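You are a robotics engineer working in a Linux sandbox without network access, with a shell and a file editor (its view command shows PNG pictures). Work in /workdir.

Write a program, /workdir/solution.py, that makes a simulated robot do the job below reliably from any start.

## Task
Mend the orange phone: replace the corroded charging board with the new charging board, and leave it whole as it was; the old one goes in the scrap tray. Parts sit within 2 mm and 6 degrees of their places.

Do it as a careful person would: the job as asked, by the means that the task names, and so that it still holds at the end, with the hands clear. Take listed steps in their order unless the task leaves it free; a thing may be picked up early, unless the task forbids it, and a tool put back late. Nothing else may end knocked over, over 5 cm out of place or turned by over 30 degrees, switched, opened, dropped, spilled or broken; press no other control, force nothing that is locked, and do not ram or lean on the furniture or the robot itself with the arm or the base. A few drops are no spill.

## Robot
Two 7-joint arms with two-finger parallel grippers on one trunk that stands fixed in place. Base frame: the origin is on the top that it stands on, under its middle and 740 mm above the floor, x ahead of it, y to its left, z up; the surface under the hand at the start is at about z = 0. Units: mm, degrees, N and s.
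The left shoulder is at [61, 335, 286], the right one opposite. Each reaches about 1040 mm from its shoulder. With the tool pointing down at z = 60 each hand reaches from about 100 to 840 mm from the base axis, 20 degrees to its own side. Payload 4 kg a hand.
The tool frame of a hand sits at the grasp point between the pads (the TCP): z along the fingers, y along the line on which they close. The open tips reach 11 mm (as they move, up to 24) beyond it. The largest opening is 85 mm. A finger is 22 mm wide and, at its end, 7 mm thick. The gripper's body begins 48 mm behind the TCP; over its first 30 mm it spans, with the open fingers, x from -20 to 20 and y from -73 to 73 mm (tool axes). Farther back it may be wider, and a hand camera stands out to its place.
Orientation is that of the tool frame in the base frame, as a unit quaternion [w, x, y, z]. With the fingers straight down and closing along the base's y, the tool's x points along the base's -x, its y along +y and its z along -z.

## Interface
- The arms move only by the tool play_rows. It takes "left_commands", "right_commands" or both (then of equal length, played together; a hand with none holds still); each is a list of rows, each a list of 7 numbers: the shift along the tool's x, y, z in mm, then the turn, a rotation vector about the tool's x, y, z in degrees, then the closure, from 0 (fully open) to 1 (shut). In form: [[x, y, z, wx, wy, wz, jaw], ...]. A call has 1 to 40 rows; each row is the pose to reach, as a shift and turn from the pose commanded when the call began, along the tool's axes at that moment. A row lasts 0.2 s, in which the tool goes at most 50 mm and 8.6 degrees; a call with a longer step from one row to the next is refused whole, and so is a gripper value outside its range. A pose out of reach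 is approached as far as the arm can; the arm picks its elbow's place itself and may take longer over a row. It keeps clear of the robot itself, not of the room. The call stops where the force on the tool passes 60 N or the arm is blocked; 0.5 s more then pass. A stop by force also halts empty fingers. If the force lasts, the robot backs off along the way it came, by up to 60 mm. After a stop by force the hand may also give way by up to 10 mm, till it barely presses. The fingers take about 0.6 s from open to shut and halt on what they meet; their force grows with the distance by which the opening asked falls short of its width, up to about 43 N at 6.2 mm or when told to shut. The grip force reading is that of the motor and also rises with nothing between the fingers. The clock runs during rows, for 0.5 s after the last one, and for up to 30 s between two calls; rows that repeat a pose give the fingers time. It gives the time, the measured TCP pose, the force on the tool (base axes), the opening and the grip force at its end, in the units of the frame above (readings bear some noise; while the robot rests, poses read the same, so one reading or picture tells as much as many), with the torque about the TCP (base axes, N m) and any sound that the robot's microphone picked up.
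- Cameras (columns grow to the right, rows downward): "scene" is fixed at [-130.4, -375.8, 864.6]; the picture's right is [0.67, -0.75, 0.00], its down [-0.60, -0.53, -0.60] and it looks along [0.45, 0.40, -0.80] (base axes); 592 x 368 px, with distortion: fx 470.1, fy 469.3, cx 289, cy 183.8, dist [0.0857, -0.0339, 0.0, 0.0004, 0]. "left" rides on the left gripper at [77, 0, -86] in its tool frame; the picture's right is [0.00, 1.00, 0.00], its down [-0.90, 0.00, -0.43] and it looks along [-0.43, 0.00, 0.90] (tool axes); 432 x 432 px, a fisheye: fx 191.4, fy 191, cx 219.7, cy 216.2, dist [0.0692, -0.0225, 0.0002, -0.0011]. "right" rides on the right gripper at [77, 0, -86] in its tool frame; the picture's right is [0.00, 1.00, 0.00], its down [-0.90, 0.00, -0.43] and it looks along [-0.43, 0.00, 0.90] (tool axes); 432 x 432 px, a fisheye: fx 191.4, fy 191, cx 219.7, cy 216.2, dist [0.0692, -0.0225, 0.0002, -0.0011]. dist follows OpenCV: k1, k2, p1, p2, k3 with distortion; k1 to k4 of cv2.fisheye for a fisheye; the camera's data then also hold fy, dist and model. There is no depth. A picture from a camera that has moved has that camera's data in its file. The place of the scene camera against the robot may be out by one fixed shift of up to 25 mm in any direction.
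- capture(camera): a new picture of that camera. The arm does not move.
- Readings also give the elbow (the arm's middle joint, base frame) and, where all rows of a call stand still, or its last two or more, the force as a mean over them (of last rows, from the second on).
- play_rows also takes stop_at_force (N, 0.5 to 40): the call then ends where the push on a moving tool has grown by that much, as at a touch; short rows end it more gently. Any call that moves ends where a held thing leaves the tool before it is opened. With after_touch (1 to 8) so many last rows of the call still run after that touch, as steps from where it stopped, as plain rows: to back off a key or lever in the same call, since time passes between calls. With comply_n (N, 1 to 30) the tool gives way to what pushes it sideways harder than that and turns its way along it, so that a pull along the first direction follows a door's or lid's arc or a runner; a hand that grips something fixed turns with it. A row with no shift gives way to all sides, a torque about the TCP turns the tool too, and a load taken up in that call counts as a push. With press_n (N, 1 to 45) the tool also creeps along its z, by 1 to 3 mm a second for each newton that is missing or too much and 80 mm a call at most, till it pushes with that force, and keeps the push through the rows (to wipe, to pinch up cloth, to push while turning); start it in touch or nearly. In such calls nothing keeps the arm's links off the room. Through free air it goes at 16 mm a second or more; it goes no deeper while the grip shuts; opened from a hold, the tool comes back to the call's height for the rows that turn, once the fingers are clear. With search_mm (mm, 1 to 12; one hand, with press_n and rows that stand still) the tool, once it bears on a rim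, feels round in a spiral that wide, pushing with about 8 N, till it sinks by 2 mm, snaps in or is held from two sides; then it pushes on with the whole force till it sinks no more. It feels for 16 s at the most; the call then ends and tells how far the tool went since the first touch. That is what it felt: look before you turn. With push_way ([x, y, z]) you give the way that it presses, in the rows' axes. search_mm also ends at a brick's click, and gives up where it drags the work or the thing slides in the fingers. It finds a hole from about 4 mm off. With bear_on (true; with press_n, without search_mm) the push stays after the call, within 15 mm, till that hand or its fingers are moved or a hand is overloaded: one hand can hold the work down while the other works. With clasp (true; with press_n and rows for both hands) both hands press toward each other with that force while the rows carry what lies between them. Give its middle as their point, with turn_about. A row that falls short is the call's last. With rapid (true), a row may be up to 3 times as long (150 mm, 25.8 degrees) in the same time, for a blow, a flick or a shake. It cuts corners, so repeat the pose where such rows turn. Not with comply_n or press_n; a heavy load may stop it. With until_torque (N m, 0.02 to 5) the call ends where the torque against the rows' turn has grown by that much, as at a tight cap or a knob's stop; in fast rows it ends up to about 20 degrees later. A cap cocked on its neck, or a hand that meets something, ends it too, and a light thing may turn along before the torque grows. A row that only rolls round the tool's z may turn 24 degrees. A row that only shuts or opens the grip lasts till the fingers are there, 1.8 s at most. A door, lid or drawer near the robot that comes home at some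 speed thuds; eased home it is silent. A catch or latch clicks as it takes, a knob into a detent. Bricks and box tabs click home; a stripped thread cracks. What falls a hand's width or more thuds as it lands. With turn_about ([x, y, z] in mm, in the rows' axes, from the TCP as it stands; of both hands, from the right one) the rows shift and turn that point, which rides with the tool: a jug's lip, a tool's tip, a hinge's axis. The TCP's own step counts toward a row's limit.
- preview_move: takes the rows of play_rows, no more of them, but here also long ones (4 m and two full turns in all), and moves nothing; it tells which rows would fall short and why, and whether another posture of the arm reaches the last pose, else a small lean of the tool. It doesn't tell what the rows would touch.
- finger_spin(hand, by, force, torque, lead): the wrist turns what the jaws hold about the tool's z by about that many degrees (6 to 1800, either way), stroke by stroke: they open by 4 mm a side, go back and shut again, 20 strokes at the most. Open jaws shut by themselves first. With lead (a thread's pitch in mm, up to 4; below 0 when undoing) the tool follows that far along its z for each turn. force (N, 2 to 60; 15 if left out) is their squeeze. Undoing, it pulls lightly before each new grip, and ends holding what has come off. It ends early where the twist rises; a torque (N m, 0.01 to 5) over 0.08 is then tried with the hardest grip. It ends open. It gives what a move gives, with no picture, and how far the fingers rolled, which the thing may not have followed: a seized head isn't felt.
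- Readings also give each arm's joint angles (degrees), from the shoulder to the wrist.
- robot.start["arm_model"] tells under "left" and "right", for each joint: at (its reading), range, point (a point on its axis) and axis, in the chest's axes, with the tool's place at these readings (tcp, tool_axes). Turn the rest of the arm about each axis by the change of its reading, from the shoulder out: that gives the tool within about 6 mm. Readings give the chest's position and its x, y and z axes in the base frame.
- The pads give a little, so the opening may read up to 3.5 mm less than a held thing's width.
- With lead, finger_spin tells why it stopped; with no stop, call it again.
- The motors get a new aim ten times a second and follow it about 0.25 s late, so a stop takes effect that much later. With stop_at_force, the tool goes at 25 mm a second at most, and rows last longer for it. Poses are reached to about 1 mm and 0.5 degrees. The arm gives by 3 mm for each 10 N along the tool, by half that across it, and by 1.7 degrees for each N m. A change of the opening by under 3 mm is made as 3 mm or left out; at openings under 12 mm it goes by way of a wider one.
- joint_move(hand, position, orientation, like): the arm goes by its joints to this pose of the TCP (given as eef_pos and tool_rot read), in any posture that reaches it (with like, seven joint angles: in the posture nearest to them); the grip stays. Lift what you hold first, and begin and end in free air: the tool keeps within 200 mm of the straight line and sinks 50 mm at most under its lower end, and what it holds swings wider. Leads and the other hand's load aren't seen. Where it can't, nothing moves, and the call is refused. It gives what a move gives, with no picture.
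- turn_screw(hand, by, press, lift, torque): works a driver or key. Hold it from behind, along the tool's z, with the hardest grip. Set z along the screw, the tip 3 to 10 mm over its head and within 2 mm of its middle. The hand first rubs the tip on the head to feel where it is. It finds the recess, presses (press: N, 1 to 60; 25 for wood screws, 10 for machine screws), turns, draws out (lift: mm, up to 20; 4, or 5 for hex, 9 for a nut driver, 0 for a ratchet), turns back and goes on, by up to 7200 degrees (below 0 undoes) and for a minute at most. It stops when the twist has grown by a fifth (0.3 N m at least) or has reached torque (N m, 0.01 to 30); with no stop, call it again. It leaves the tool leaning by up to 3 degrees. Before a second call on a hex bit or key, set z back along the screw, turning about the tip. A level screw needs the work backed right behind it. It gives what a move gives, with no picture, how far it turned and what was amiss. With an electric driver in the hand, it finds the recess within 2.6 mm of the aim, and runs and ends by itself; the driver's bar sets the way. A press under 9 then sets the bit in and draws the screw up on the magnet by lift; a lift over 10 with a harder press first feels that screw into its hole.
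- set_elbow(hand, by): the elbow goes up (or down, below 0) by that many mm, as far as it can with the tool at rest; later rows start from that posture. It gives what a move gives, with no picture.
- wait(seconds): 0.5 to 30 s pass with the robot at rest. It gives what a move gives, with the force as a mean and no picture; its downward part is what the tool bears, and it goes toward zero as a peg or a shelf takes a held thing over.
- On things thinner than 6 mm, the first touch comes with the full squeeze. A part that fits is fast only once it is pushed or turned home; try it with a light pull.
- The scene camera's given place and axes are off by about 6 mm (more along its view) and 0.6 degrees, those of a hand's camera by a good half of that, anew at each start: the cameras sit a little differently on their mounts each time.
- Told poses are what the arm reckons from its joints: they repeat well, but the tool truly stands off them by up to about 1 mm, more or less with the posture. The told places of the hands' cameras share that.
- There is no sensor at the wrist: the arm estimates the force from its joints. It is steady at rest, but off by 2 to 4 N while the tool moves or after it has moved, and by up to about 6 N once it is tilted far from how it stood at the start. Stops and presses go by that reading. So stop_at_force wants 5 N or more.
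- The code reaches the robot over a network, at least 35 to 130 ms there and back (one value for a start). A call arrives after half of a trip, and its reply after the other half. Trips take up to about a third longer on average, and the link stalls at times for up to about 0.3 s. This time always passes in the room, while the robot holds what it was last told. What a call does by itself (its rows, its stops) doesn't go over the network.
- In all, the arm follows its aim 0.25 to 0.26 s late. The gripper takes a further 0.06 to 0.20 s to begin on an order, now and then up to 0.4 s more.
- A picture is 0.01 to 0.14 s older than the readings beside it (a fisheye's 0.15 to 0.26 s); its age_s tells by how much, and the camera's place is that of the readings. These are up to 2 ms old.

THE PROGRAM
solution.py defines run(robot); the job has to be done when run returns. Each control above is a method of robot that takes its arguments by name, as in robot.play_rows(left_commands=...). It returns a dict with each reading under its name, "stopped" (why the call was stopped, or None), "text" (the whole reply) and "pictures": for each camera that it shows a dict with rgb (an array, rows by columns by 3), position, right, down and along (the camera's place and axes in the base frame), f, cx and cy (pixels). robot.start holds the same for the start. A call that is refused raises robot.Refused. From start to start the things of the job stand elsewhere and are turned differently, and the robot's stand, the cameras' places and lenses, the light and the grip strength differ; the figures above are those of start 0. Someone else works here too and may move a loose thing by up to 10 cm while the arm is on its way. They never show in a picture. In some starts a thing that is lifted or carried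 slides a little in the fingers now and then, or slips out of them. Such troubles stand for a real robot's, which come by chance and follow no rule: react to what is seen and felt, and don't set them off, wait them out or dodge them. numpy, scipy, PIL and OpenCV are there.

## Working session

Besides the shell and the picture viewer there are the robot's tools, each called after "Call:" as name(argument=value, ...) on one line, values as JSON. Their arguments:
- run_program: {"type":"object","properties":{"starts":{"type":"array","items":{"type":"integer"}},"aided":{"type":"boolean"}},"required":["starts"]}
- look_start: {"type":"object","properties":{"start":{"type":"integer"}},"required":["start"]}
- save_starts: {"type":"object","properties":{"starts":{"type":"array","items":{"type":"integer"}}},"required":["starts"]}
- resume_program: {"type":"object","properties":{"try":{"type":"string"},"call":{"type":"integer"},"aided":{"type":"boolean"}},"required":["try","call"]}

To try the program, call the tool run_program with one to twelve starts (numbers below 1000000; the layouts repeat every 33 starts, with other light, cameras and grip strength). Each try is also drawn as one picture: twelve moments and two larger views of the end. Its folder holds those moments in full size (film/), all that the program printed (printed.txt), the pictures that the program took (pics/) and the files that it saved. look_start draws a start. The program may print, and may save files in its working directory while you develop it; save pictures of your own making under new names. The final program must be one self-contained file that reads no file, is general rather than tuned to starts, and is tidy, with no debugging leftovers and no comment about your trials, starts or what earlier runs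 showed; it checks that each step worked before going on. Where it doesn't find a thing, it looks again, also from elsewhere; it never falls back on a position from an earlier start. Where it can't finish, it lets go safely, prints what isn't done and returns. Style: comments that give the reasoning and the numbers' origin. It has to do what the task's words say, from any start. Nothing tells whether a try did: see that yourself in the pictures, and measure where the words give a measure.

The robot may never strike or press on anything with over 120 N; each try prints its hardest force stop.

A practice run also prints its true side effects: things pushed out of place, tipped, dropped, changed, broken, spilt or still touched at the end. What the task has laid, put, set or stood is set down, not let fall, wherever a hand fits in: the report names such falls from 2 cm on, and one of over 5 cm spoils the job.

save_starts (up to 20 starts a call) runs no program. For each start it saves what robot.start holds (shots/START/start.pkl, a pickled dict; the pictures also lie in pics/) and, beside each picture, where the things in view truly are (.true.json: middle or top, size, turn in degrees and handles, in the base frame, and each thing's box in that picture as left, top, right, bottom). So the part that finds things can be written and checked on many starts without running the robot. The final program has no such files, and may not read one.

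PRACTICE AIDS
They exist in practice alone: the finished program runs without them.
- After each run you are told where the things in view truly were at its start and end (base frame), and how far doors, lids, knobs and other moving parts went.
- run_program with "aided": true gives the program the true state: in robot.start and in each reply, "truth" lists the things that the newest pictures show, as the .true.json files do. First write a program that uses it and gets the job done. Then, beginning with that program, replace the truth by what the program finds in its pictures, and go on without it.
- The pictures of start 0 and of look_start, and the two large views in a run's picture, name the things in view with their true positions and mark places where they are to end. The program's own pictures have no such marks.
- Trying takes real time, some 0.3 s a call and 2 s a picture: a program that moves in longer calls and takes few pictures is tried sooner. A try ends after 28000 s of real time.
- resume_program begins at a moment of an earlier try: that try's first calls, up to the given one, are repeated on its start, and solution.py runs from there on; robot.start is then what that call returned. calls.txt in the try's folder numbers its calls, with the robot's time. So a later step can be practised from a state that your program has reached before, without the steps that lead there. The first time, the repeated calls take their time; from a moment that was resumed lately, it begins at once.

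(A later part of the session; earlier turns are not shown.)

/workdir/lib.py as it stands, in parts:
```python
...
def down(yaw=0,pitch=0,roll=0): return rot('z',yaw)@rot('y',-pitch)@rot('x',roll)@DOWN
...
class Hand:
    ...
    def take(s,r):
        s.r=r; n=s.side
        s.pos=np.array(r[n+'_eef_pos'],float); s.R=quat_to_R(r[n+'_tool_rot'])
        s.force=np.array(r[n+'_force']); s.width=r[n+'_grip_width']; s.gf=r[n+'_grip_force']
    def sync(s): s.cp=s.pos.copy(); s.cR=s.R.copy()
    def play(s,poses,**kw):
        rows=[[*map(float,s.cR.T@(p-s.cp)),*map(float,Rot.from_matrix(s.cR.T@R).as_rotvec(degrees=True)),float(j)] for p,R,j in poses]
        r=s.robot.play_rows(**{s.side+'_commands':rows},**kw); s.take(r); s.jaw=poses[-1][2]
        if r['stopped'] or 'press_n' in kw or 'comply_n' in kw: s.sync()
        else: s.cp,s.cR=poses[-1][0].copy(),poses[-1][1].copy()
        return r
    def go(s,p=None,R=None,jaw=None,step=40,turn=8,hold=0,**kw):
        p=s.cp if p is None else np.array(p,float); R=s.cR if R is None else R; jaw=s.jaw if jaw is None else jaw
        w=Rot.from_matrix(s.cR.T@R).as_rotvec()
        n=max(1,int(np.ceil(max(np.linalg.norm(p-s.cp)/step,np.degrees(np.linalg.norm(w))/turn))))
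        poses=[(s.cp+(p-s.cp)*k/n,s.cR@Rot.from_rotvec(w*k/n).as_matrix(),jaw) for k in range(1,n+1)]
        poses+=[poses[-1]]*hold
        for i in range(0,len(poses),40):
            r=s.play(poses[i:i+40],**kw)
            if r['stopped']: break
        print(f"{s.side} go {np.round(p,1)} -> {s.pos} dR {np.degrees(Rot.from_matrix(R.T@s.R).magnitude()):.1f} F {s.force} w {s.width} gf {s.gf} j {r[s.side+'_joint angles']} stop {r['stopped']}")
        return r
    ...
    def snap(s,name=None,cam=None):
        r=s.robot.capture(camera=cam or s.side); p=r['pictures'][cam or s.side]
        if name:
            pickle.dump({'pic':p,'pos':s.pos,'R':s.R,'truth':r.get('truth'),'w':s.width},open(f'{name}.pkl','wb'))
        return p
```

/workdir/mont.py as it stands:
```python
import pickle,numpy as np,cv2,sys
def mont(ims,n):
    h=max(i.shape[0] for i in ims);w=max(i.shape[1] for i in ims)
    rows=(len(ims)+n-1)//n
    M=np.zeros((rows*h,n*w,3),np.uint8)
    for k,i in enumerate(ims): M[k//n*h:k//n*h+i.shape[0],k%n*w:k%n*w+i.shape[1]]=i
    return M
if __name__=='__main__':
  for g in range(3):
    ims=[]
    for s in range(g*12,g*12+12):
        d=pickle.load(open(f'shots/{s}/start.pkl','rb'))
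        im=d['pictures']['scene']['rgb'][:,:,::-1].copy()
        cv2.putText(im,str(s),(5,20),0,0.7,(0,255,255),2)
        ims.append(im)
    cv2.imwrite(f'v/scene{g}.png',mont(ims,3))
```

```bash
cd /workdir; ls runs/004_start0 runs/004_start0/pics; head -c 3000 runs/004_start0/printed.txt; cat runs/004_start0/calls.txt | head -8
cat > show.py <<'E'
import pickle,sys,cv2,numpy as np,glob
from mont import mont
# show.py out ncols scale rot180 files...
out,n,sc,r=sys.argv[1],int(sys.argv[2]),float(sys.argv[3]),int(sys.argv[4])
ims=[]
for f in sys.argv[5:]:
    im=pickle.load(open(f,'rb'))['pic']['rgb'][:,:,::-1].copy() if f.endswith('pkl') else cv2.imread(f)
    if r: im=im[::-1,::-1].copy()
    im=cv2.resize(im,None,fx=sc,fy=sc,interpolation=cv2.INTER_CUBIC)
    cv2.putText(im,f.split('/')[-1][:-4],(3,14),0,0.5,(0,255,255),1)
    ims.append(im)
cv2.imwrite(out,mont(ims,n))
E
python3 show.py v/a.png 2 2 1 runs/004_start0/leaf[0-3].pkl; python3 show.py v/b.png 2 2 1 runs/004_start0/leaf[4-7].pkl
```

```text
runs/004_start0:
calls.txt
film
film.png
leaf0.pkl
leaf1.pkl
leaf2.pkl
leaf3.pkl
leaf4.pkl
leaf5.pkl
leaf6.pkl
leaf7.pkl
ph0.pkl
ph1.pkl
ph2.pkl
ph3.pkl
ph4.pkl
ph5.pkl
ph6.pkl
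pics
printed.txt
solution.py

runs/004_start0/pics:
000_left.json
000_left.png
000_right.json
000_right.png
000_scene.json
000_scene.png
005_left.json
005_left.png
007_left.json
007_left.png
009_left.json
009_left.png
012_left.json
012_left.png
014_left.json
014_left.png
016_left.json
016_left.png
019_left.json
019_left.png
021_left.json
021_left.png
025_left.json
025_left.png
027_left.json
027_left.png
030_left.json
030_left.png
032_left.json
032_left.png
035_left.json
035_left.png
037_left.json
037_left.png
040_left.json
040_left.png
[{'name': 'new charging board', 'centre': [61.0, -123.0, 15.0], 'size': [46.0, 20.0, 4.0], 'yaw': -82.0, 'tilt': 0, 'foot_top_z': [13.0, 17.0]}, {'name': 'phone body', 'centre': [187.0, 10.0, 31.0], 'size': [58.0, 128.0, 15.0], 'yaw': -90.0, 'tilt': 0, 'foot_top_z': [24.0, 39.0]}, {'name': 'orange back cover', 'centre': [187.0, 10.0, 34.0], 'size': [58.0, 128.0, 12.0], 'yaw': -90.0, 'tilt': 0, 'foot_top_z': [28.0, 41.0]}, {'name': 'scrap tray', 'top': [241.0, -125.0, 4.0], 'size': [112.0, 82.0], 'yaw': 31.0}, {'name': 'leaflet', 'centre': [437.0, 94.0, 133.0], 'size': [420.0, 193.0, 265.0], 'yaw': -91.0, 'tilt': 0, 'foot_top_z': [0.0, 265.0]}, {'name': 'scrap tray', 'centre': [241.0, -125.0, 12.0], 'size': [120.0, 90.0, 24.0], 'yaw': 31.0, 'tilt': 0, 'foot_top_z': [0.0, 24.0]}, {'name': 'parts board', 'centre': [177.0, 195.0, 7.0], 'size': [170.0, 150.0, 13.0], 'yaw': -90.0, 'tilt': 0, 'foot_top_z': [0.0, 13.0]}]
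left go [330. 112. 324.] -> [329.9 112.1 323.9] dR 0.1 F [ 0.4  0.2 -1.1] w 85.1 gf 0.0 j [15.4, 6.8, -26.3, 96.9, 3.2, 76.9, 137.7] stop None
clock: 1.6
left_eef_pos: [329.9, 112.1, 323.9]
left_tool_rot: [0.001, 0.0, 1.0, 0.0]
left_force: [0.4, 0.2, -1.1]
left_moment: [-0.07, 0.09, 0.14]
left_grip_width: 85.1
left_grip_force: 0.0
left_joint angles: [15.4, 6.8, -26.3, 96.9, 3.2, 76.9, 137.7]
left_elbow: [107.1, 323.1, 704.0]
right_eef_pos: [471.0, -272.1, 325.2]
right_tool_rot: [0.0, 0.001, 1.0, 0.0]
right_force: [-0.1, 0.0, -0.2]
right_moment: [-0.01, -0.04, -0.02]
right_grip_width: 85.1
right_grip_force: 0.1
right_joint angles: [-37.8, 33.3, -78.4, 84.6, 32.5, 88.2, 140.4]
right_elbow: [232.1, -476.1, 641.2]
left joints allow a turn about the tool's z of: [40.0, -310.0]
chest position: [-0.0, 0.0, 285.7]
chest axes: [[1.0, 0.0, 0.0], [0.0, 1.0, 0.0], [0.0, 0.0, 1.0]]
dict_keys(['stopped', 'text', 'clock', 'left_eef_pos', 'left_tool_rot', 'left_force', 'left_moment', 'left_grip_width', 'left_grip_force', 'left_joint angles', 'left_elbow', 'right_eef_pos', 'right_tool_rot', 'right_force', 'right_moment', 'right_grip_width', 'right_grip_force', 'right_joint angles', 'right_elbow', "left joints allow a turn about the tool's z of", 'chest position', 'chest axes', 'truth', 'pictures']) dict_keys([])
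left go [270. 250. 300.] -> [269.8 250.1 299.1] dR 0.5 F [ 0.9  1.8 -1.7] w 85.1 gf 0.1 j [13.9, -32.5, -16.2, 134.9, 7.2, 49.8, 147.1] stop None
left go [414.6 250.  223.7] -> [414.5 249.2 223.2] dR 0.2 F [ 0.3  1.5 -1. ] w 85.1 gf 0.0 j [3.5, -1.5, -17.4, 134.6, 28.5, 20.8, 134.6] stop None
left go [414.6 145.  223.7] -> [414.6 144.7 223.9] dR 0.2 F [ 0.3  1.1 -0.7] w 85.1 gf 0.1 j [17.5, 7.0, -27.4, 126.4, 46.5, 33.4, 99.6] stop None
left go [414.6  40.  223.7] -> [414.6  39.8 223.8] dR 0.2 F [-0.4  2.4 -2. ] w 85.1 gf 0.1 j [31.2, 17.8, -30.2, 113.7, 51.3, 46.1, 85.8] stop None
left go [414.6 -60.  223.7] -> [414.3 -60.1 223.6] dR 0.2 F [ 0.9  1.3 -1.9] w 85.1 gf 0.0 j [41.9, 28.3, -30.3, 98.4, 52.4, 56.6, 82.0] stop None
left go [376.1 -60. 1 1.6 s play_rows
2 3.0 s play_rows
3 5.1 s play_rows
4 5.2 s capture
5 7.0 s play_rows
6 7.1 s capture
7 8.7 s play_rows
8 8.9 s capture
```

View /workdir/v/a.png

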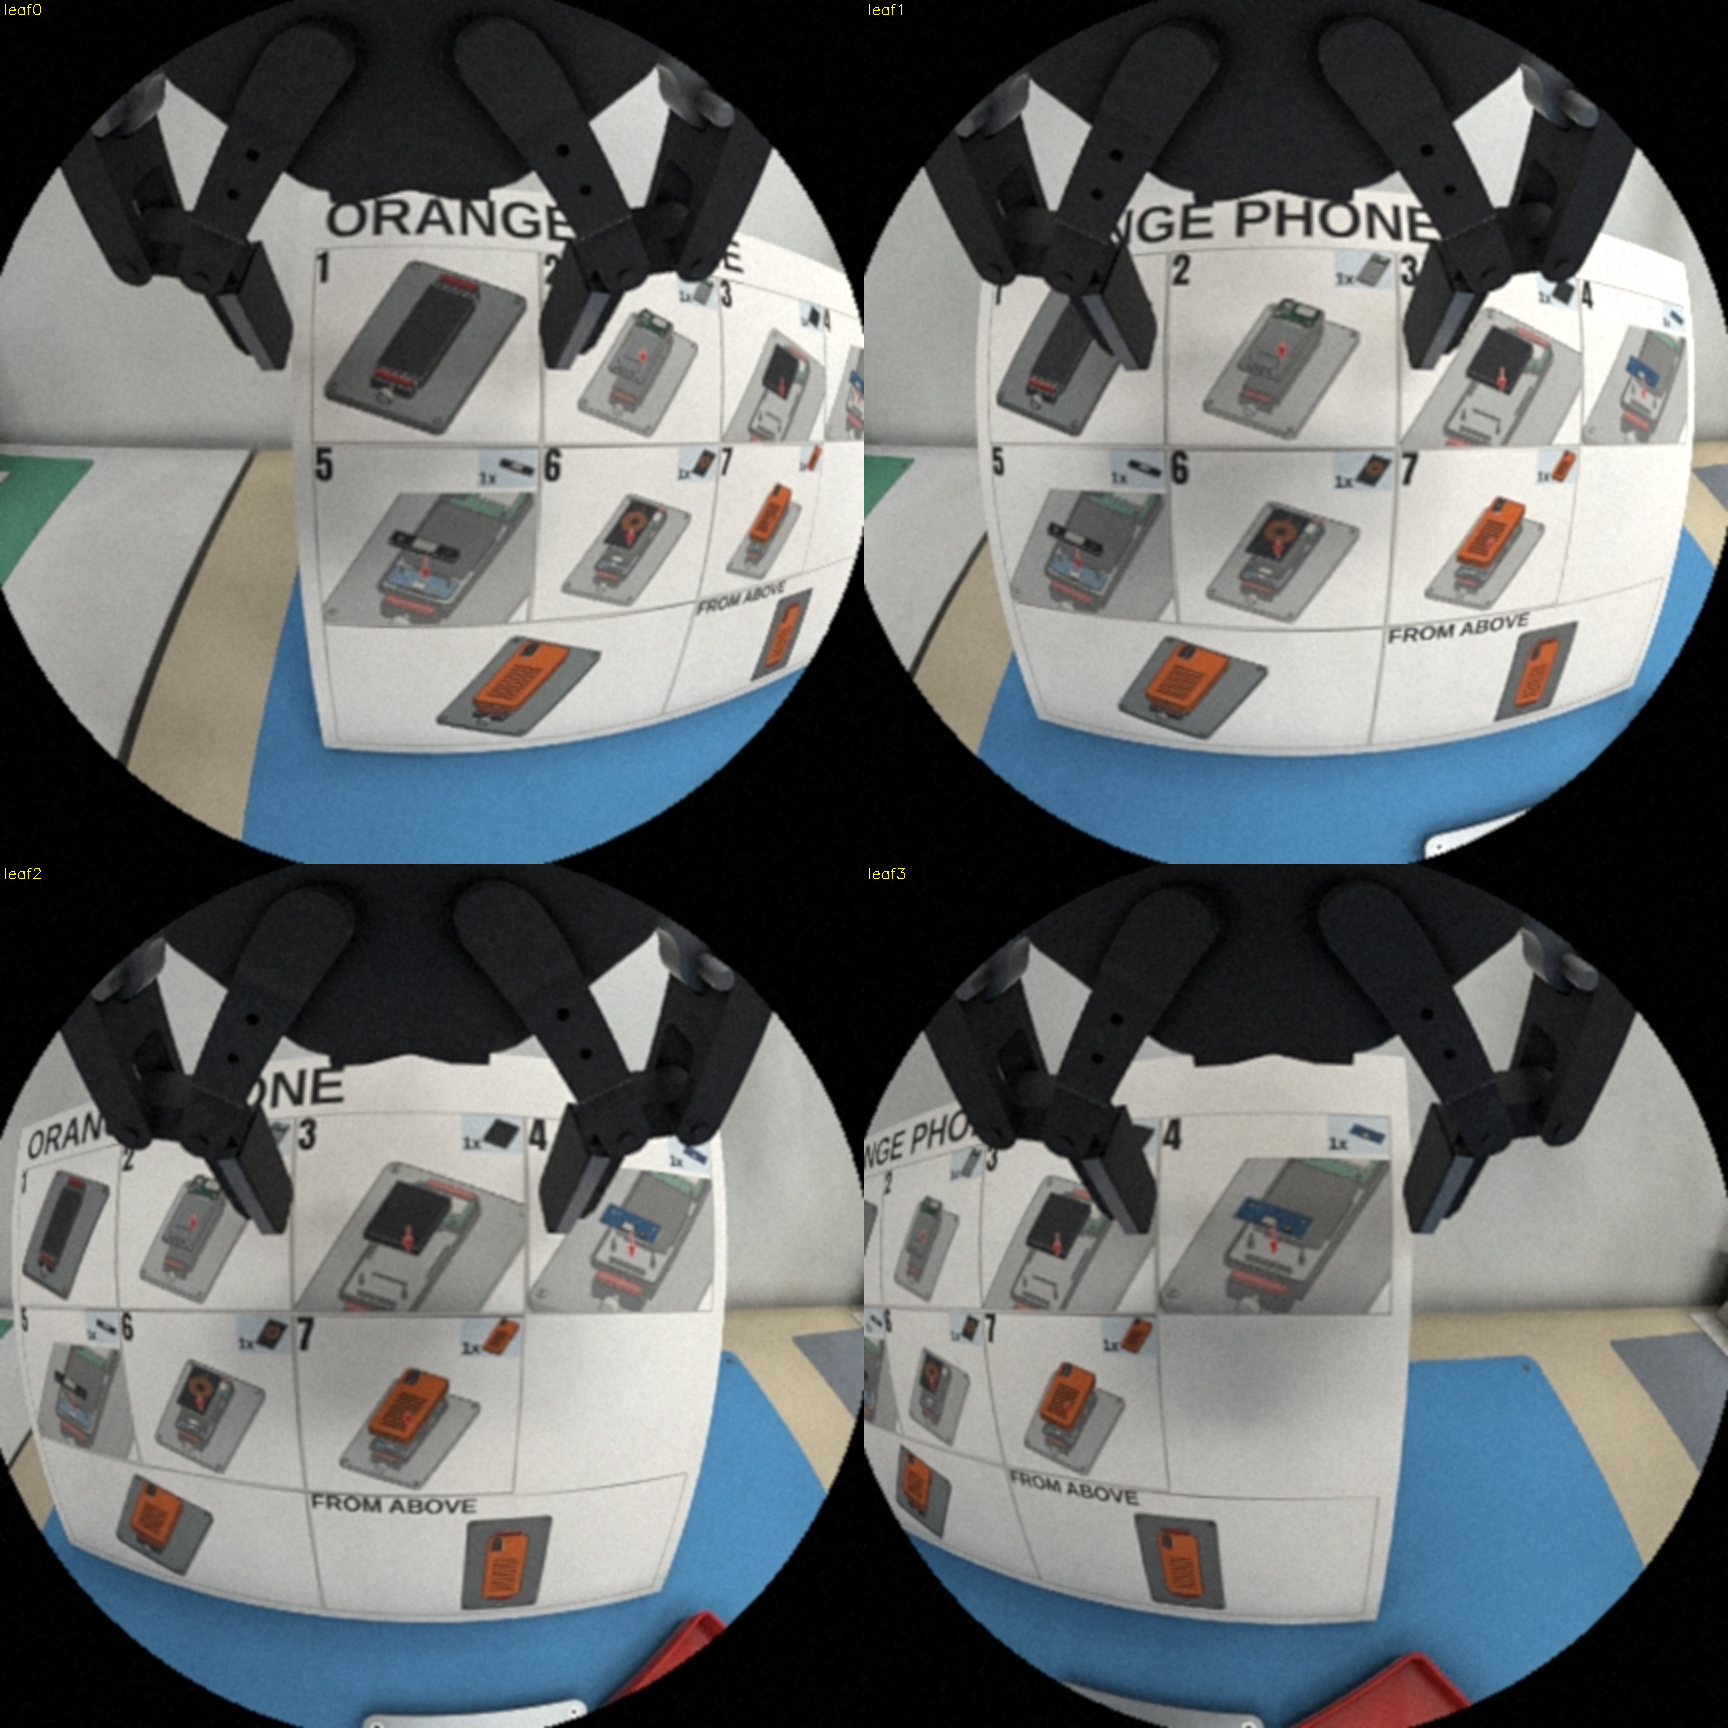

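```bash
cd /workdir; python3 show.py v/a.png 3 1.5 0 runs/004_start0/ph[0-46].pkl; python3 - <<'E'
import pickle,cv2,numpy as np
from mont import mont
def g(n,x0,y0,w,h):
    im=pickle.load(open(f'runs/004_start0/{n}.pkl','rb'))['pic']['rgb'][::-1,::-1,::-1]
    return cv2.resize(im[y0:y0+h,x0:x0+w].copy(),None,fx=4.5,fy=4.5,interpolation=cv2.INTER_LANCZOS4)
cv2.imwrite('v/b.png',mont([g('leaf3',150,122,125,105),g('leaf2',145,122,125,105),g('leaf1',150,122,125,105),g('leaf7',130,135,140,115),g('leaf6',150,135,140,115),g('leaf5',150,135,140,115)],3))
E
```

```text
(no output)
```

View /workdir/v/a.png

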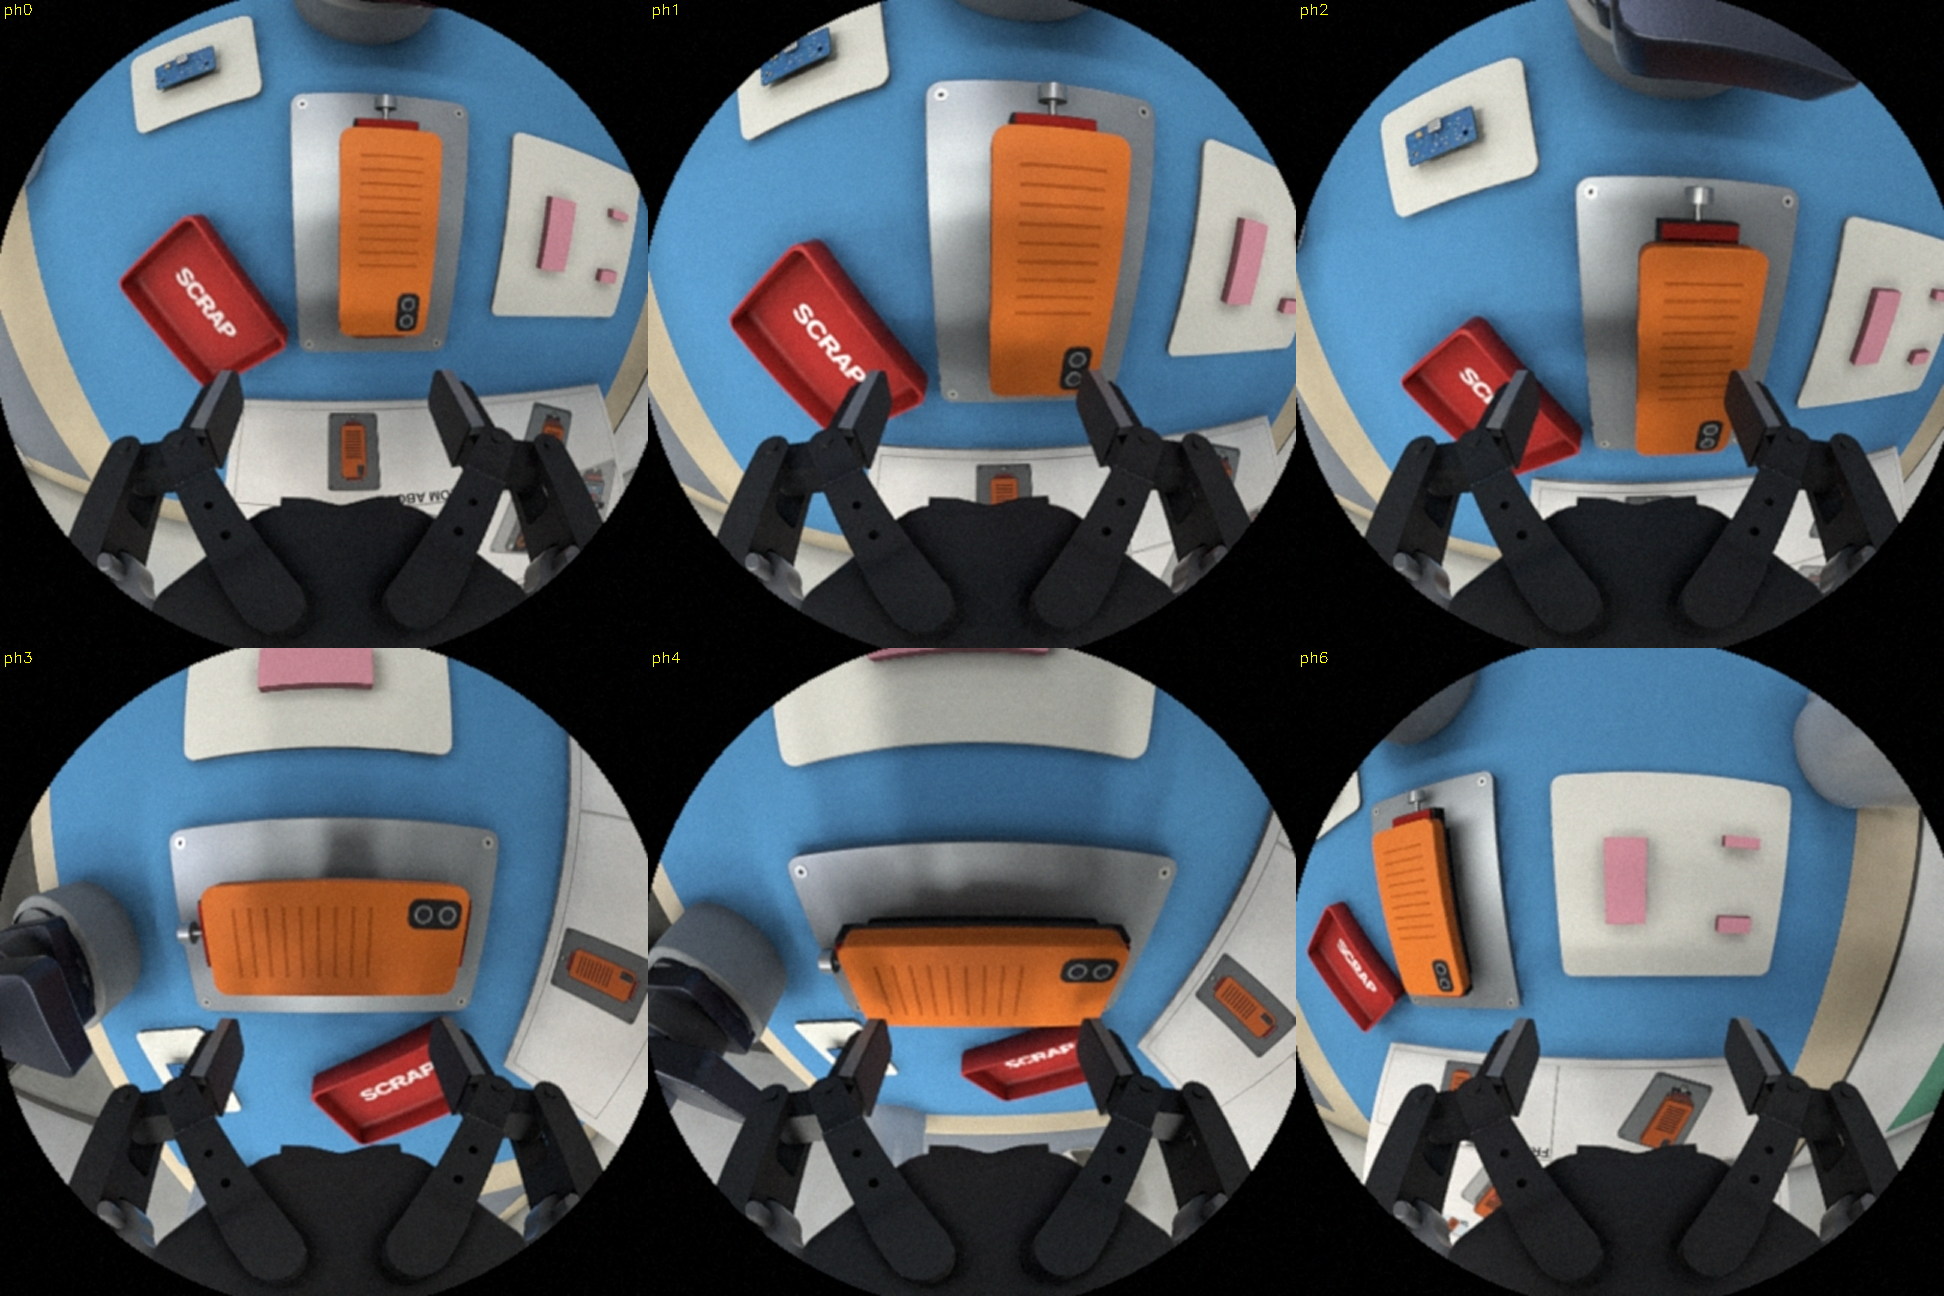

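View /workdir/v/b.png

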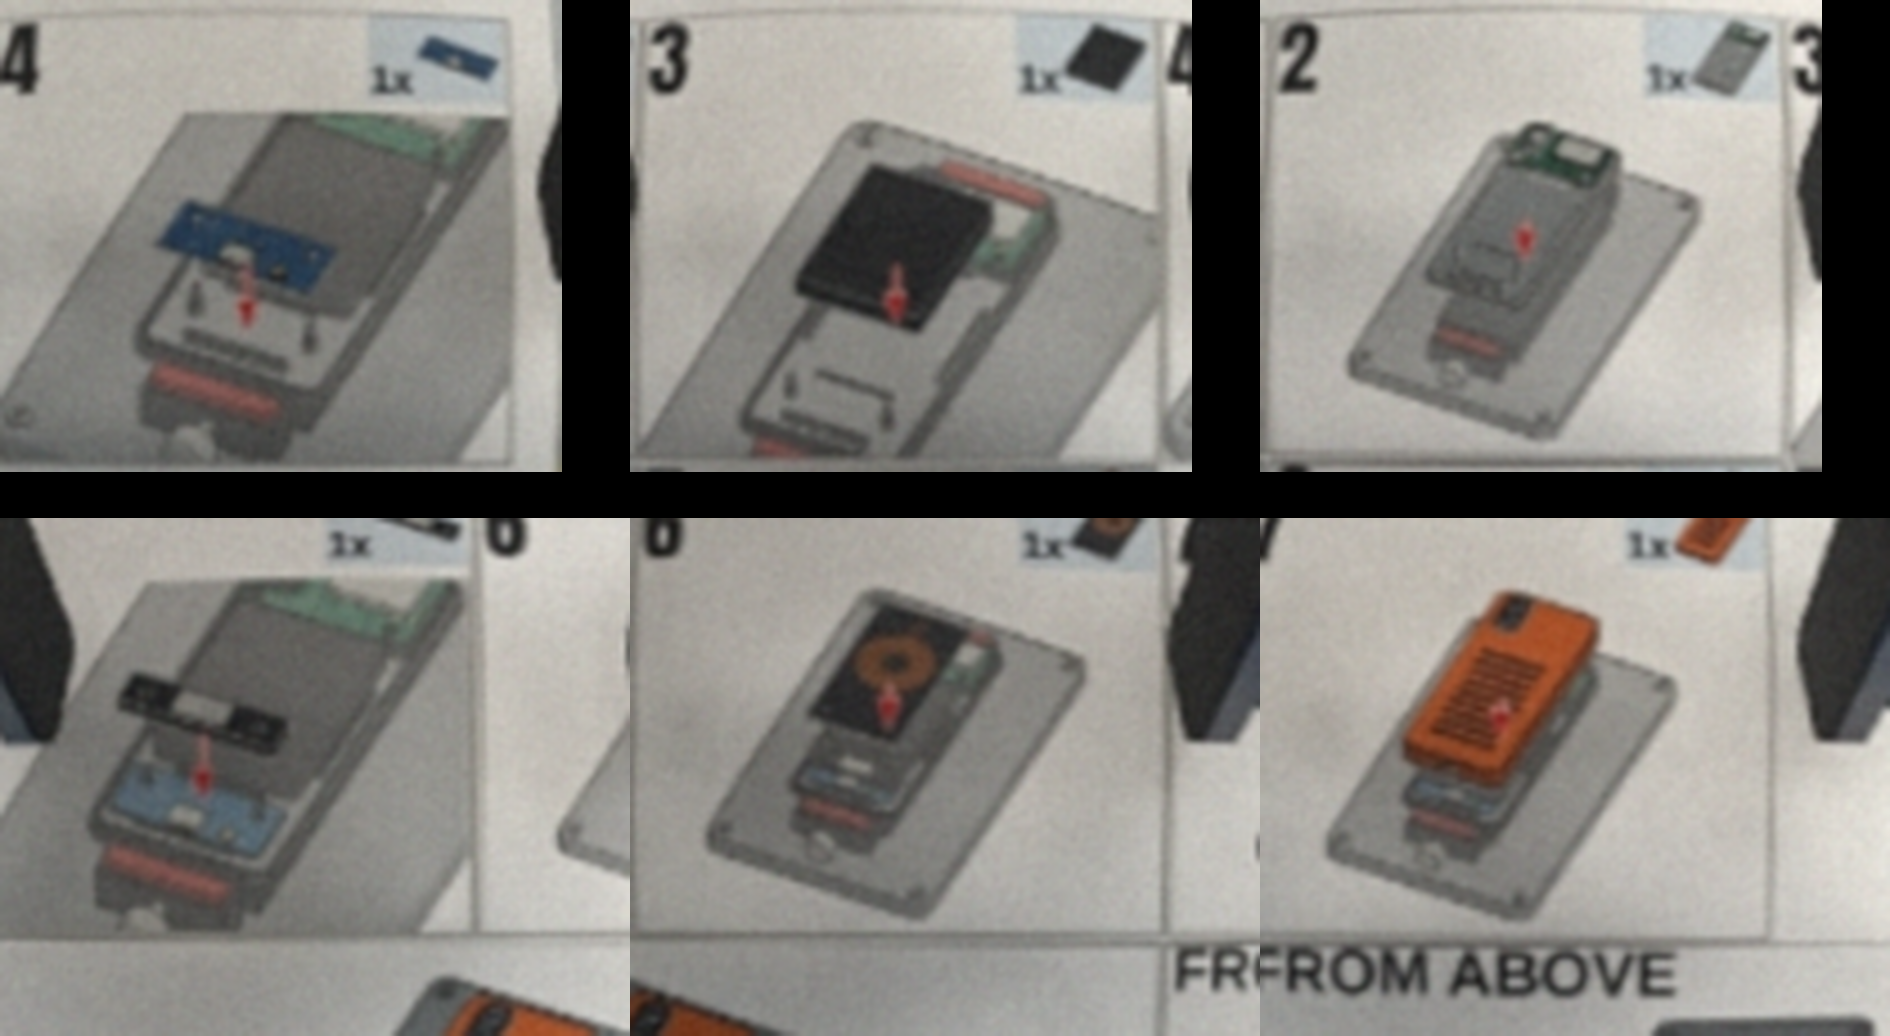

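```bash
cd /workdir; python3 - <<'E'
s=open('lib.py').read()
s=s.replace("        else: s.cp,s.cR=poses[-1][0].copy(),poses[-1][1].copy()\n","        else:\n            s.cp,s.cR=poses[-1][0].copy(),poses[-1][1].copy()\n            if np.linalg.norm(s.cp-s.pos)>6 and np.linalg.norm(s.force)<8: s.sync(); print('SHORT',[l for l in r['text'].split('\\n') if ':' not in l[:25]])\n        extra=[l for l in r['text'].split('\\n') if not l.startswith(('left','right','chest','clock','truth'))]\n        if extra: print('  TXT',extra)\n")
s=s.replace("""print(f"{s.side} go {np.round(p,1)} -> {s.pos} dR {np.degrees(Rot.from_matrix(R.T@s.R).magnitude()):.1f} F {s.force} w {s.width} gf {s.gf} j {r[s.side+'_joint angles']} stop {r['stopped']}")""","""print(f"{s.side[0]} {np.round(p,1)}->{s.pos} dR {np.degrees(Rot.from_matrix(R.T@s.R).magnitude()):.1f} F {s.force} w {s.width} gf {s.gf}"+(f" STOP {r['stopped']}" if r['stopped'] else ''))""")
s+='''
def jaw_of(w): return float(np.clip(1-w/85.,0,1))
def done():
    print('\\n'*3000)
'''
open('lib.py','w').write(s)
E
cat > e2.py <<'E'
def run(robot):
    L=Hand(robot,'left')
    L.go([280,112,324]); L.go([260,100,200],down(90)); r=L.go([290,100,120],down(180)); print(r['left_joint angles'])
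    for w in [85,60,46,20,0]:
        L.go([290,100,34],jaw=jaw_of(w),hold=4)
        r=L.go([290,100,0],step=2,stop_at_force=6)
        r=robot.wait(seconds=0.5); L.take(r); print('touch',w,L.width,L.pos,L.force)
        L.go([290,100,40])
    L.go([290,100,120],jaw=0)
    for k,p in enumerate([[130,10,120],[130,10,75],[187,10,75]]):
        r=L.go(p,hold=2); L.snap(f'c{k}')
    print(r['left_joint angles'])
    L.go([187,10,70],jaw=jaw_of(68),hold=3)
    L.go([187,10,51],step=8,hold=2)
    L.go(jaw=1,hold=5); L.snap('g0')
    for z in [53,55,57,59,61,63,66,70]:
        L.go([187,10,z],hold=2)
    L.snap('g1')
    done()
E
cat lib.py e2.py > solution.py
```

```text
(no output)
```

Call:
run_program(starts=[0], aided=true)

```text
start 0: the program ran to its end; ended at 59 s after 43 calls; force stops 0; side effects: mend cover is still touched; picture: runs/005_start0/film.png
truly, at the start (base frame, mm): new charging board middle [61.0, -123.0, 15.0], turned -82.0 degrees; phone body middle [187.0, 10.0, 31.0], turned -90.0 degrees; orange back cover middle [187.0, 10.0, 34.0], turned -90.0 degrees; scrap tray top [241.0, -125.0, 4.0], turned 31.0 degrees; leaflet middle [437.0, 94.0, 133.0], turned -91.0 degrees; scrap tray middle [241.0, -125.0, 12.0], turned 31.0 degrees; parts board middle [177.0, 195.0, 7.0], turned -90.0 degrees
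truly, at the end (base frame, mm): rugged phone battery middle [184.0, 10.0, 32.0], turned -90.0 degrees; new charging board middle [61.0, -123.0, 15.0], turned -82.0 degrees; coil plate middle [178.0, 10.0, 38.0], turned -90.0 degrees; phone body middle [187.0, 10.0, 31.0], turned -90.0 degrees; orange back cover middle [187.0, 10.0, 53.0], turned -90.0 degrees; scrap tray top [241.0, -125.0, 4.0], turned 31.0 degrees; scrap tray middle [241.0, -125.0, 12.0], turned 31.0 degrees; parts board middle [177.0, 195.0, 7.0], turned -90.0 degrees; parts board middle [61.0, -123.0, 7.0], turned -82.0 degrees; leaflet middle [437.0, 94.0, 133.0], turned -91.0 degrees
```

```bash
cd /workdir; d=$(ls -d runs/* | tail -1); grep -v '^$' $d/printed.txt | cut -c1-330; tail -3 $d/calls.txt; python3 show.py v/a.png 3 1.4 0 $d/c?.pkl $d/g?.pkl
```

```text
l [280. 112. 324.]->[279.  111.9 323.2] dR 0.1 F [ 0.3  0.9 -1. ] w 85.1 gf 0.0
l [260. 100. 200.]->[259.8 100.2 199.9] dR 0.1 F [0.  0.6 0.2] w 85.1 gf 0.1
l [290. 100. 120.]->[289.4 100.1 119.5] dR 0.3 F [-0.3  0.6  0. ] w 85.1 gf 0.0
[41.1, 19.6, -4.5, 124.2, 2.3, 36.5, -47.2]
l [290. 100.  34.]->[290.  100.1  34.3] dR 0.3 F [-0.2  1.2  0.6] w 85.1 gf 0.0
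  TXT ["stopped in row 10 (left hand): the force on the tool changed by as much as was asked; the commanded pose now lies on the row's line, as far along as the tool got"]
l [290. 100.   0.]->[290.3  98.7  20.2] dR 1.0 F [ 0.4 -0.4  1.9] w 85.1 gf 0.5 STOP stopped in row 10 (left hand): the force on the tool changed by as much as was asked; the commanded pose now lies on the row's line, as far along as the tool got
touch 85 85.1 [290.4 100.1  20.6] [-0.1 -0.1  2.7]
l [290. 100.  40.]->[289.6 101.3  39.7] dR 0.9 F [ 0.   0.3 -0.6] w 85.1 gf 0.0
l [290. 100.  34.]->[289.9 101.3  33.2] dR 0.9 F [0.3 1.2 0.7] w 60.5 gf 0.1
  TXT ["stopped in row 6 (left hand): the force on the tool changed by as much as was asked; the commanded pose now lies on the row's line, as far along as the tool got"]
l [290. 100.   0.]->[289.6 101.   28.6] dR 0.6 F [-1.7 -0.2  1.6] w 60.5 gf 0.5 STOP stopped in row 6 (left hand): the force on the tool changed by as much as was asked; the commanded pose now lies on the row's line, as far along as the tool got
touch 60 60.5 [289.7 101.1  28.6] [-2.  -0.4  1.8]
l [290. 100.  40.]->[290.3  99.3  40.2] dR 0.3 F [-0.5  0.4 -1.5] w 60.5 gf 0.0
l [290. 100.  34.]->[290.   99.5  33.8] dR 0.3 F [-1.4  0.3 -0.6] w 46.4 gf 0.0
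  TXT ["stopped in row 9 (left hand): the force on the tool changed by as much as was asked; the commanded pose now lies on the row's line, as far along as the tool got"]
l [290. 100.   0.]->[289.9  99.5  21.7] dR 0.3 F [0.2 0.7 0.5] w 46.4 gf 0.0 STOP stopped in row 9 (left hand): the force on the tool changed by as much as was asked; the commanded pose now lies on the row's line, as far along as the tool got
touch 46 46.4 [289.9  99.5  21.7] [0.1 0.8 0.2]
l [290. 100.  40.]->[290.  100.3  40.1] dR 0.0 F [-0.5  0.8 -1.1] w 46.4 gf 0.1
l [290. 100.  34.]->[290.  100.7  33.9] dR 0.0 F [-0.3  0.4 -0.8] w 20.3 gf 0.1
  TXT ["stopped in row 8 (left hand): the force on the tool changed by as much as was asked; the commanded pose now lies on the row's line, as far along as the tool got"]
l [290. 100.   0.]->[289.9 100.6  24.1] dR 0.0 F [-0.8  1.1  0.1] w 20.3 gf 0.1 STOP stopped in row 8 (left hand): the force on the tool changed by as much as was asked; the commanded pose now lies on the row's line, as far along as the tool got
touch 20 20.3 [290.  100.6  24.1] [-0.6  1.2 -0.2]
l [290. 100.  40.]->[290.5  99.8  40.3] dR 0.1 F [ 0.1  0.3 -2.4] w 20.3 gf 0.0
l [290. 100.  34.]->[290.5 100.1  34.5] dR 0.1 F [-0.3  0.9  0.1] w 0.0 gf 30.8
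  TXT ["stopped in row 7 (left hand): the force on the tool changed by as much as was asked; the commanded pose now lies on the row's line, as far along as the tool got"]
l [290. 100.   0.]->[290.2 100.2  24.1] dR 0.1 F [-0.3  0.2  0.3] w 0.0 gf 31.8 STOP stopped in row 7 (left hand): the force on the tool changed by as much as was asked; the commanded pose now lies on the row's line, as far along as the tool got
touch 0 0.0 [290.1 100.3  24.1] [-0.3  0.2  0. ]
l [290. 100.  40.]->[290.7  99.6  40.4] dR 0.0 F [-1.1  1.2 -1.1] w 0.0 gf 31.2
l [290. 100. 120.]->[290.   98.9 120. ] dR 0.2 F [-0.9  0.1 -1.7] w 84.8 gf 0.9
l [130.  10. 120.]->[129.8   9.5 119.7] dR 0.1 F [-0.5  1.2 -0.6] w 84.8 gf 0.0
l [130.  10.  75.]->[129.8   9.9  74.2] dR 0.2 F [-1.   0.8 -0.2] w 84.8 gf 0.1
l [187.  10.  75.]->[187.4  10.   74.3] dR 0.1 F [-0.3 -0.1 -1. ] w 84.8 gf 0.1
[63.9, 27.6, -5.5, 123.8, 5.3, 28.7, -73.6]
l [187.  10.  70.]->[187.2  10.5  69.3] dR 0.2 F [ 0.  -0.1 -0.3] w 68.0 gf 0.1
l [187.  10.  51.]->[186.4  10.3  50.3] dR 0.2 F [-0.9  0.1  0.5] w 68.0 gf 0.0
l [187.  10.  51.]->[186.5   9.9  50.6] dR 0.1 F [-1.5  0.4  0.9] w 57.9 gf 42.5
l [187.  10.  53.]->[186.5   9.9  50.6] dR 0.1 F [-1.2 -0.4 -5.6] w 57.9 gf 42.2
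l [187.  10.  55.]->[186.5   9.9  50.7] dR 0.1 F [ -1.   -1.  -12.2] w 57.9 gf 43.0
  TXT ['heard: pop']
l [187.  10.  57.]->[186.8   9.7  56.8] dR 0.1 F [ 0.3  1.2 -1.2] w 57.9 gf 42.5
l [187.  10.  59.]->[186.5   9.7  58.4] dR 0.1 F [ 0.3  0.2 -1.1] w 57.9 gf 42.4
l [187.  10.  61.]->[186.5   9.9  60.4] dR 0.1 F [-0.7 -0.6 -1.4] w 57.9 gf 42.5
l [187.  10.  63.]->[186.6   9.7  62.2] dR 0.1 F [-1.1  0.5 -1.9] w 57.9 gf 42.3
l [187.  10.  66.]->[187.1   9.4  65.6] dR 0.1 F [-1.   0.2 -2.6] w 57.9 gf 41.9
l [187.  10.  70.]->[187.1   9.8  69.7] dR 0.1 F [ 0.1  0.  -2.2] w 57.9 gf 42.1
41 57.3 s play_rows
42 58.5 s play_rows
43 58.6 s capture
```

View /workdir/v/a.png

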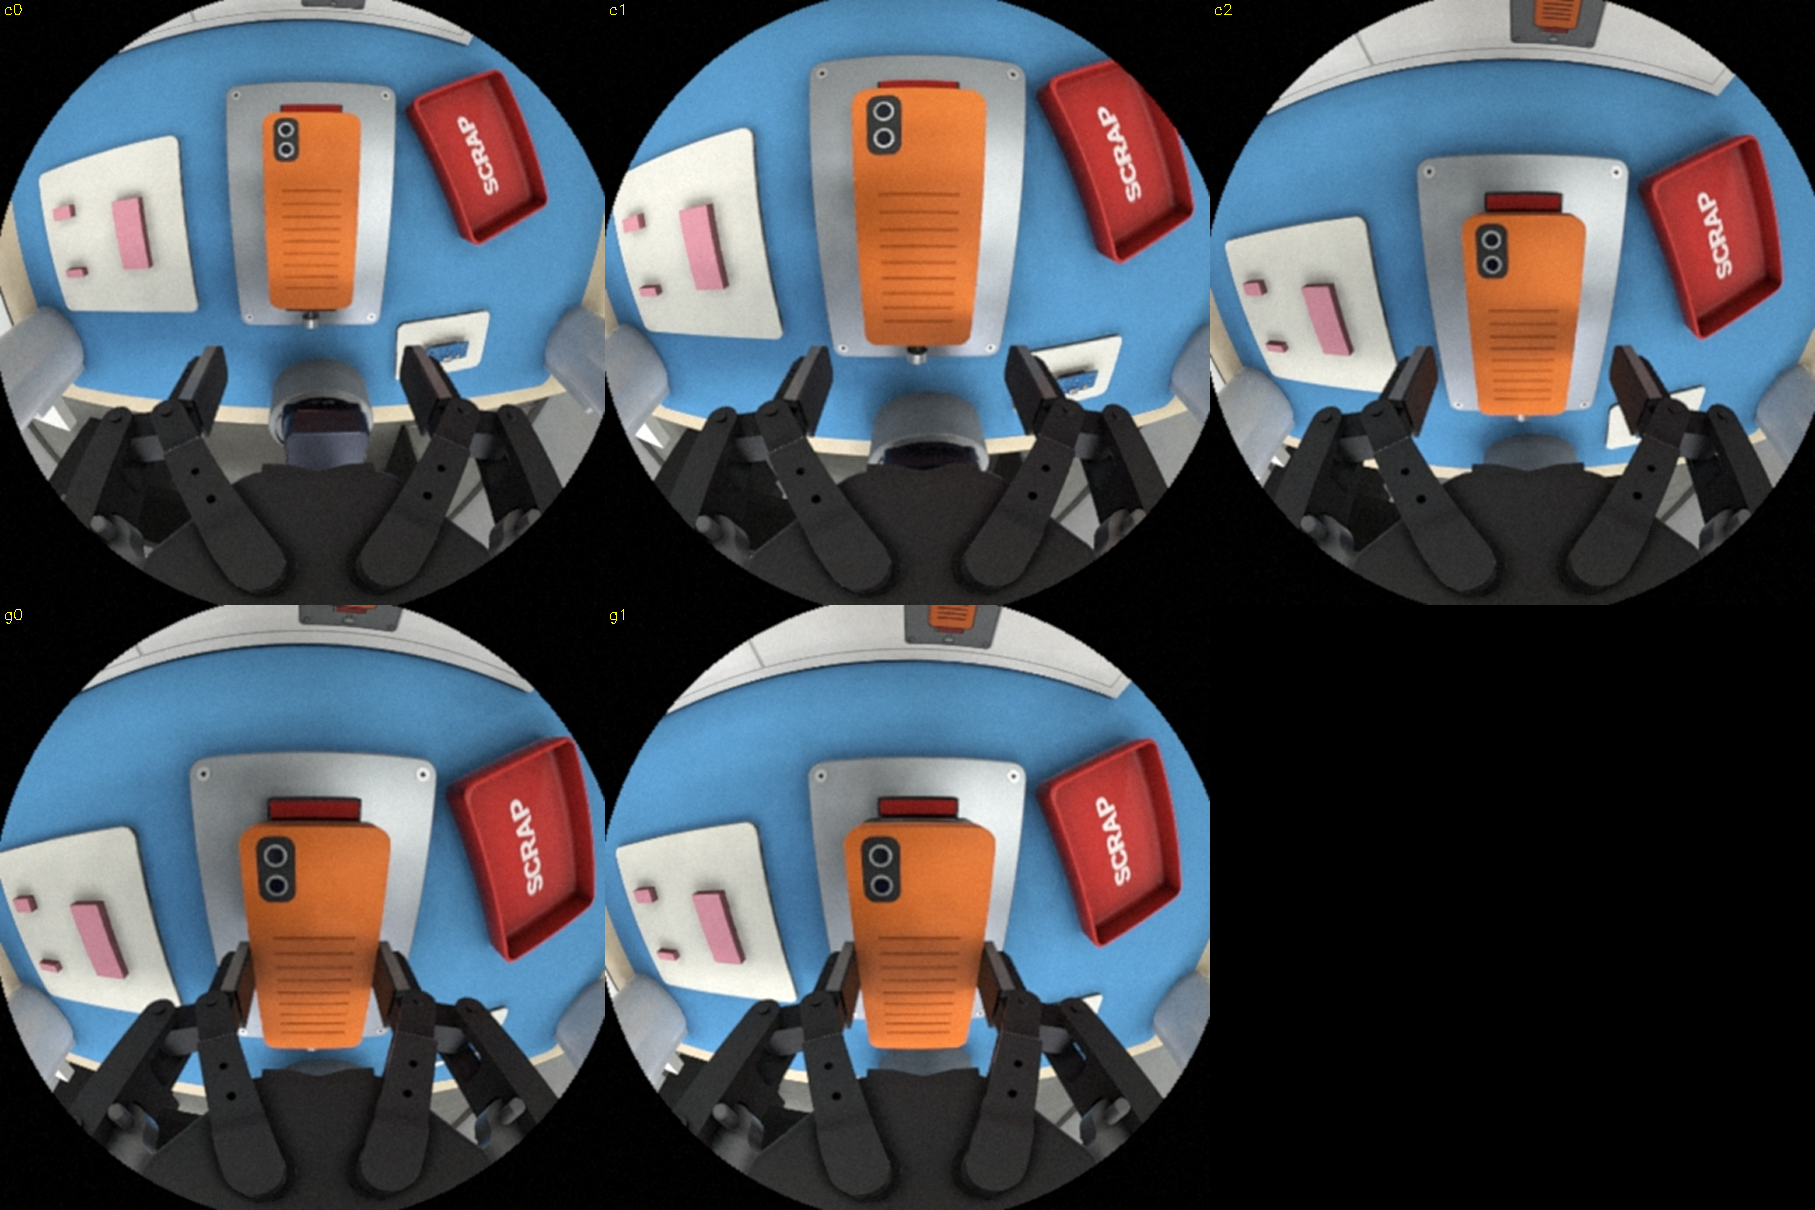

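```bash
cd /workdir; cat > cam.py <<'E'
import numpy as np, cv2, pickle
def project(pic,P):
    P=np.asarray(P,float); d=P-pic['position']
    x,y,z=d@pic['right'],d@pic['down'],d@pic['along']; k=pic['dist']
    r=np.hypot(x,y)+1e-9
    if pic['model']=='fisheye':
        t=np.arctan2(r,z); s=t*(1+k[0]*t**2+k[1]*t**4+k[2]*t**6+k[3]*t**8)/r
        u,v=x*s,y*s
    else:
        a,b=x/z,y/z; r2=a*a+b*b; g=1+k[0]*r2+k[1]*r2**2+k[4]*r2**3
        u=a*g+2*k[2]*a*b+k[3]*(r2+2*a*a); v=b*g+k[2]*(r2+2*b*b)+2*k[3]*a*b
    return np.stack([pic['cx']+pic['f']*u,pic['cy']+pic['fy']*v],-1)
def ortho(pic,cx,cy,z,hx,hy,s,grid=10):
    # x up, y left
    xs=cx+hx-(np.arange(int(2*hx*s))+.5)/s; ys=cy+hy-(np.arange(int(2*hy*s))+.5)/s
    X,Y=np.meshgrid(xs,ys,indexing='ij'); uv=project(pic,np.stack([X,Y,np.full_like(X,z)],-1)).astype(np.float32)
    im=cv2.remap(np.ascontiguousarray(pic['rgb'][:,:,::-1]),uv[...,0],uv[...,1],cv2.INTER_CUBIC)
    if grid:
        for x in np.arange(np.ceil((cx-hx)/grid)*grid,cx+hx,grid):
            r=int((cx+hx-x)*s); cv2.line(im,(0,r),(8,r),(0,255,255),1); cv2.putText(im,str(int(x)),(9,r+4),0,0.35,(0,255,255),1)
            for y in np.arange(np.ceil((cy-hy)/grid)*grid,cy+hy,grid):
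                c=int((cy+hy-y)*s)
                if r<im.shape[0] and c<im.shape[1]: im[r,c]=(0,255,255)
        for y in np.arange(np.ceil((cy-hy)/grid)*grid,cy+hy,grid):
            c=int((cy+hy-y)*s); cv2.line(im,(c,0),(c,8),(0,255,255),1); cv2.putText(im,str(int(y)),(c-9,19),0,0.35,(0,255,255),1)
    return im
def load(f): return pickle.load(open(f,'rb'))
E
python3 - <<'E'
from cam import *
from mont import mont
p=load('runs/004_start0/ph6.pkl')['pic']; q=load('runs/005_start0/c2.pkl')['pic']
cv2.imwrite('v/a.png',mont([ortho(p,177,195,13,85,95,4),ortho(q,187,10,9,115,70,3)],2))
E
```

```text
(no output)
```

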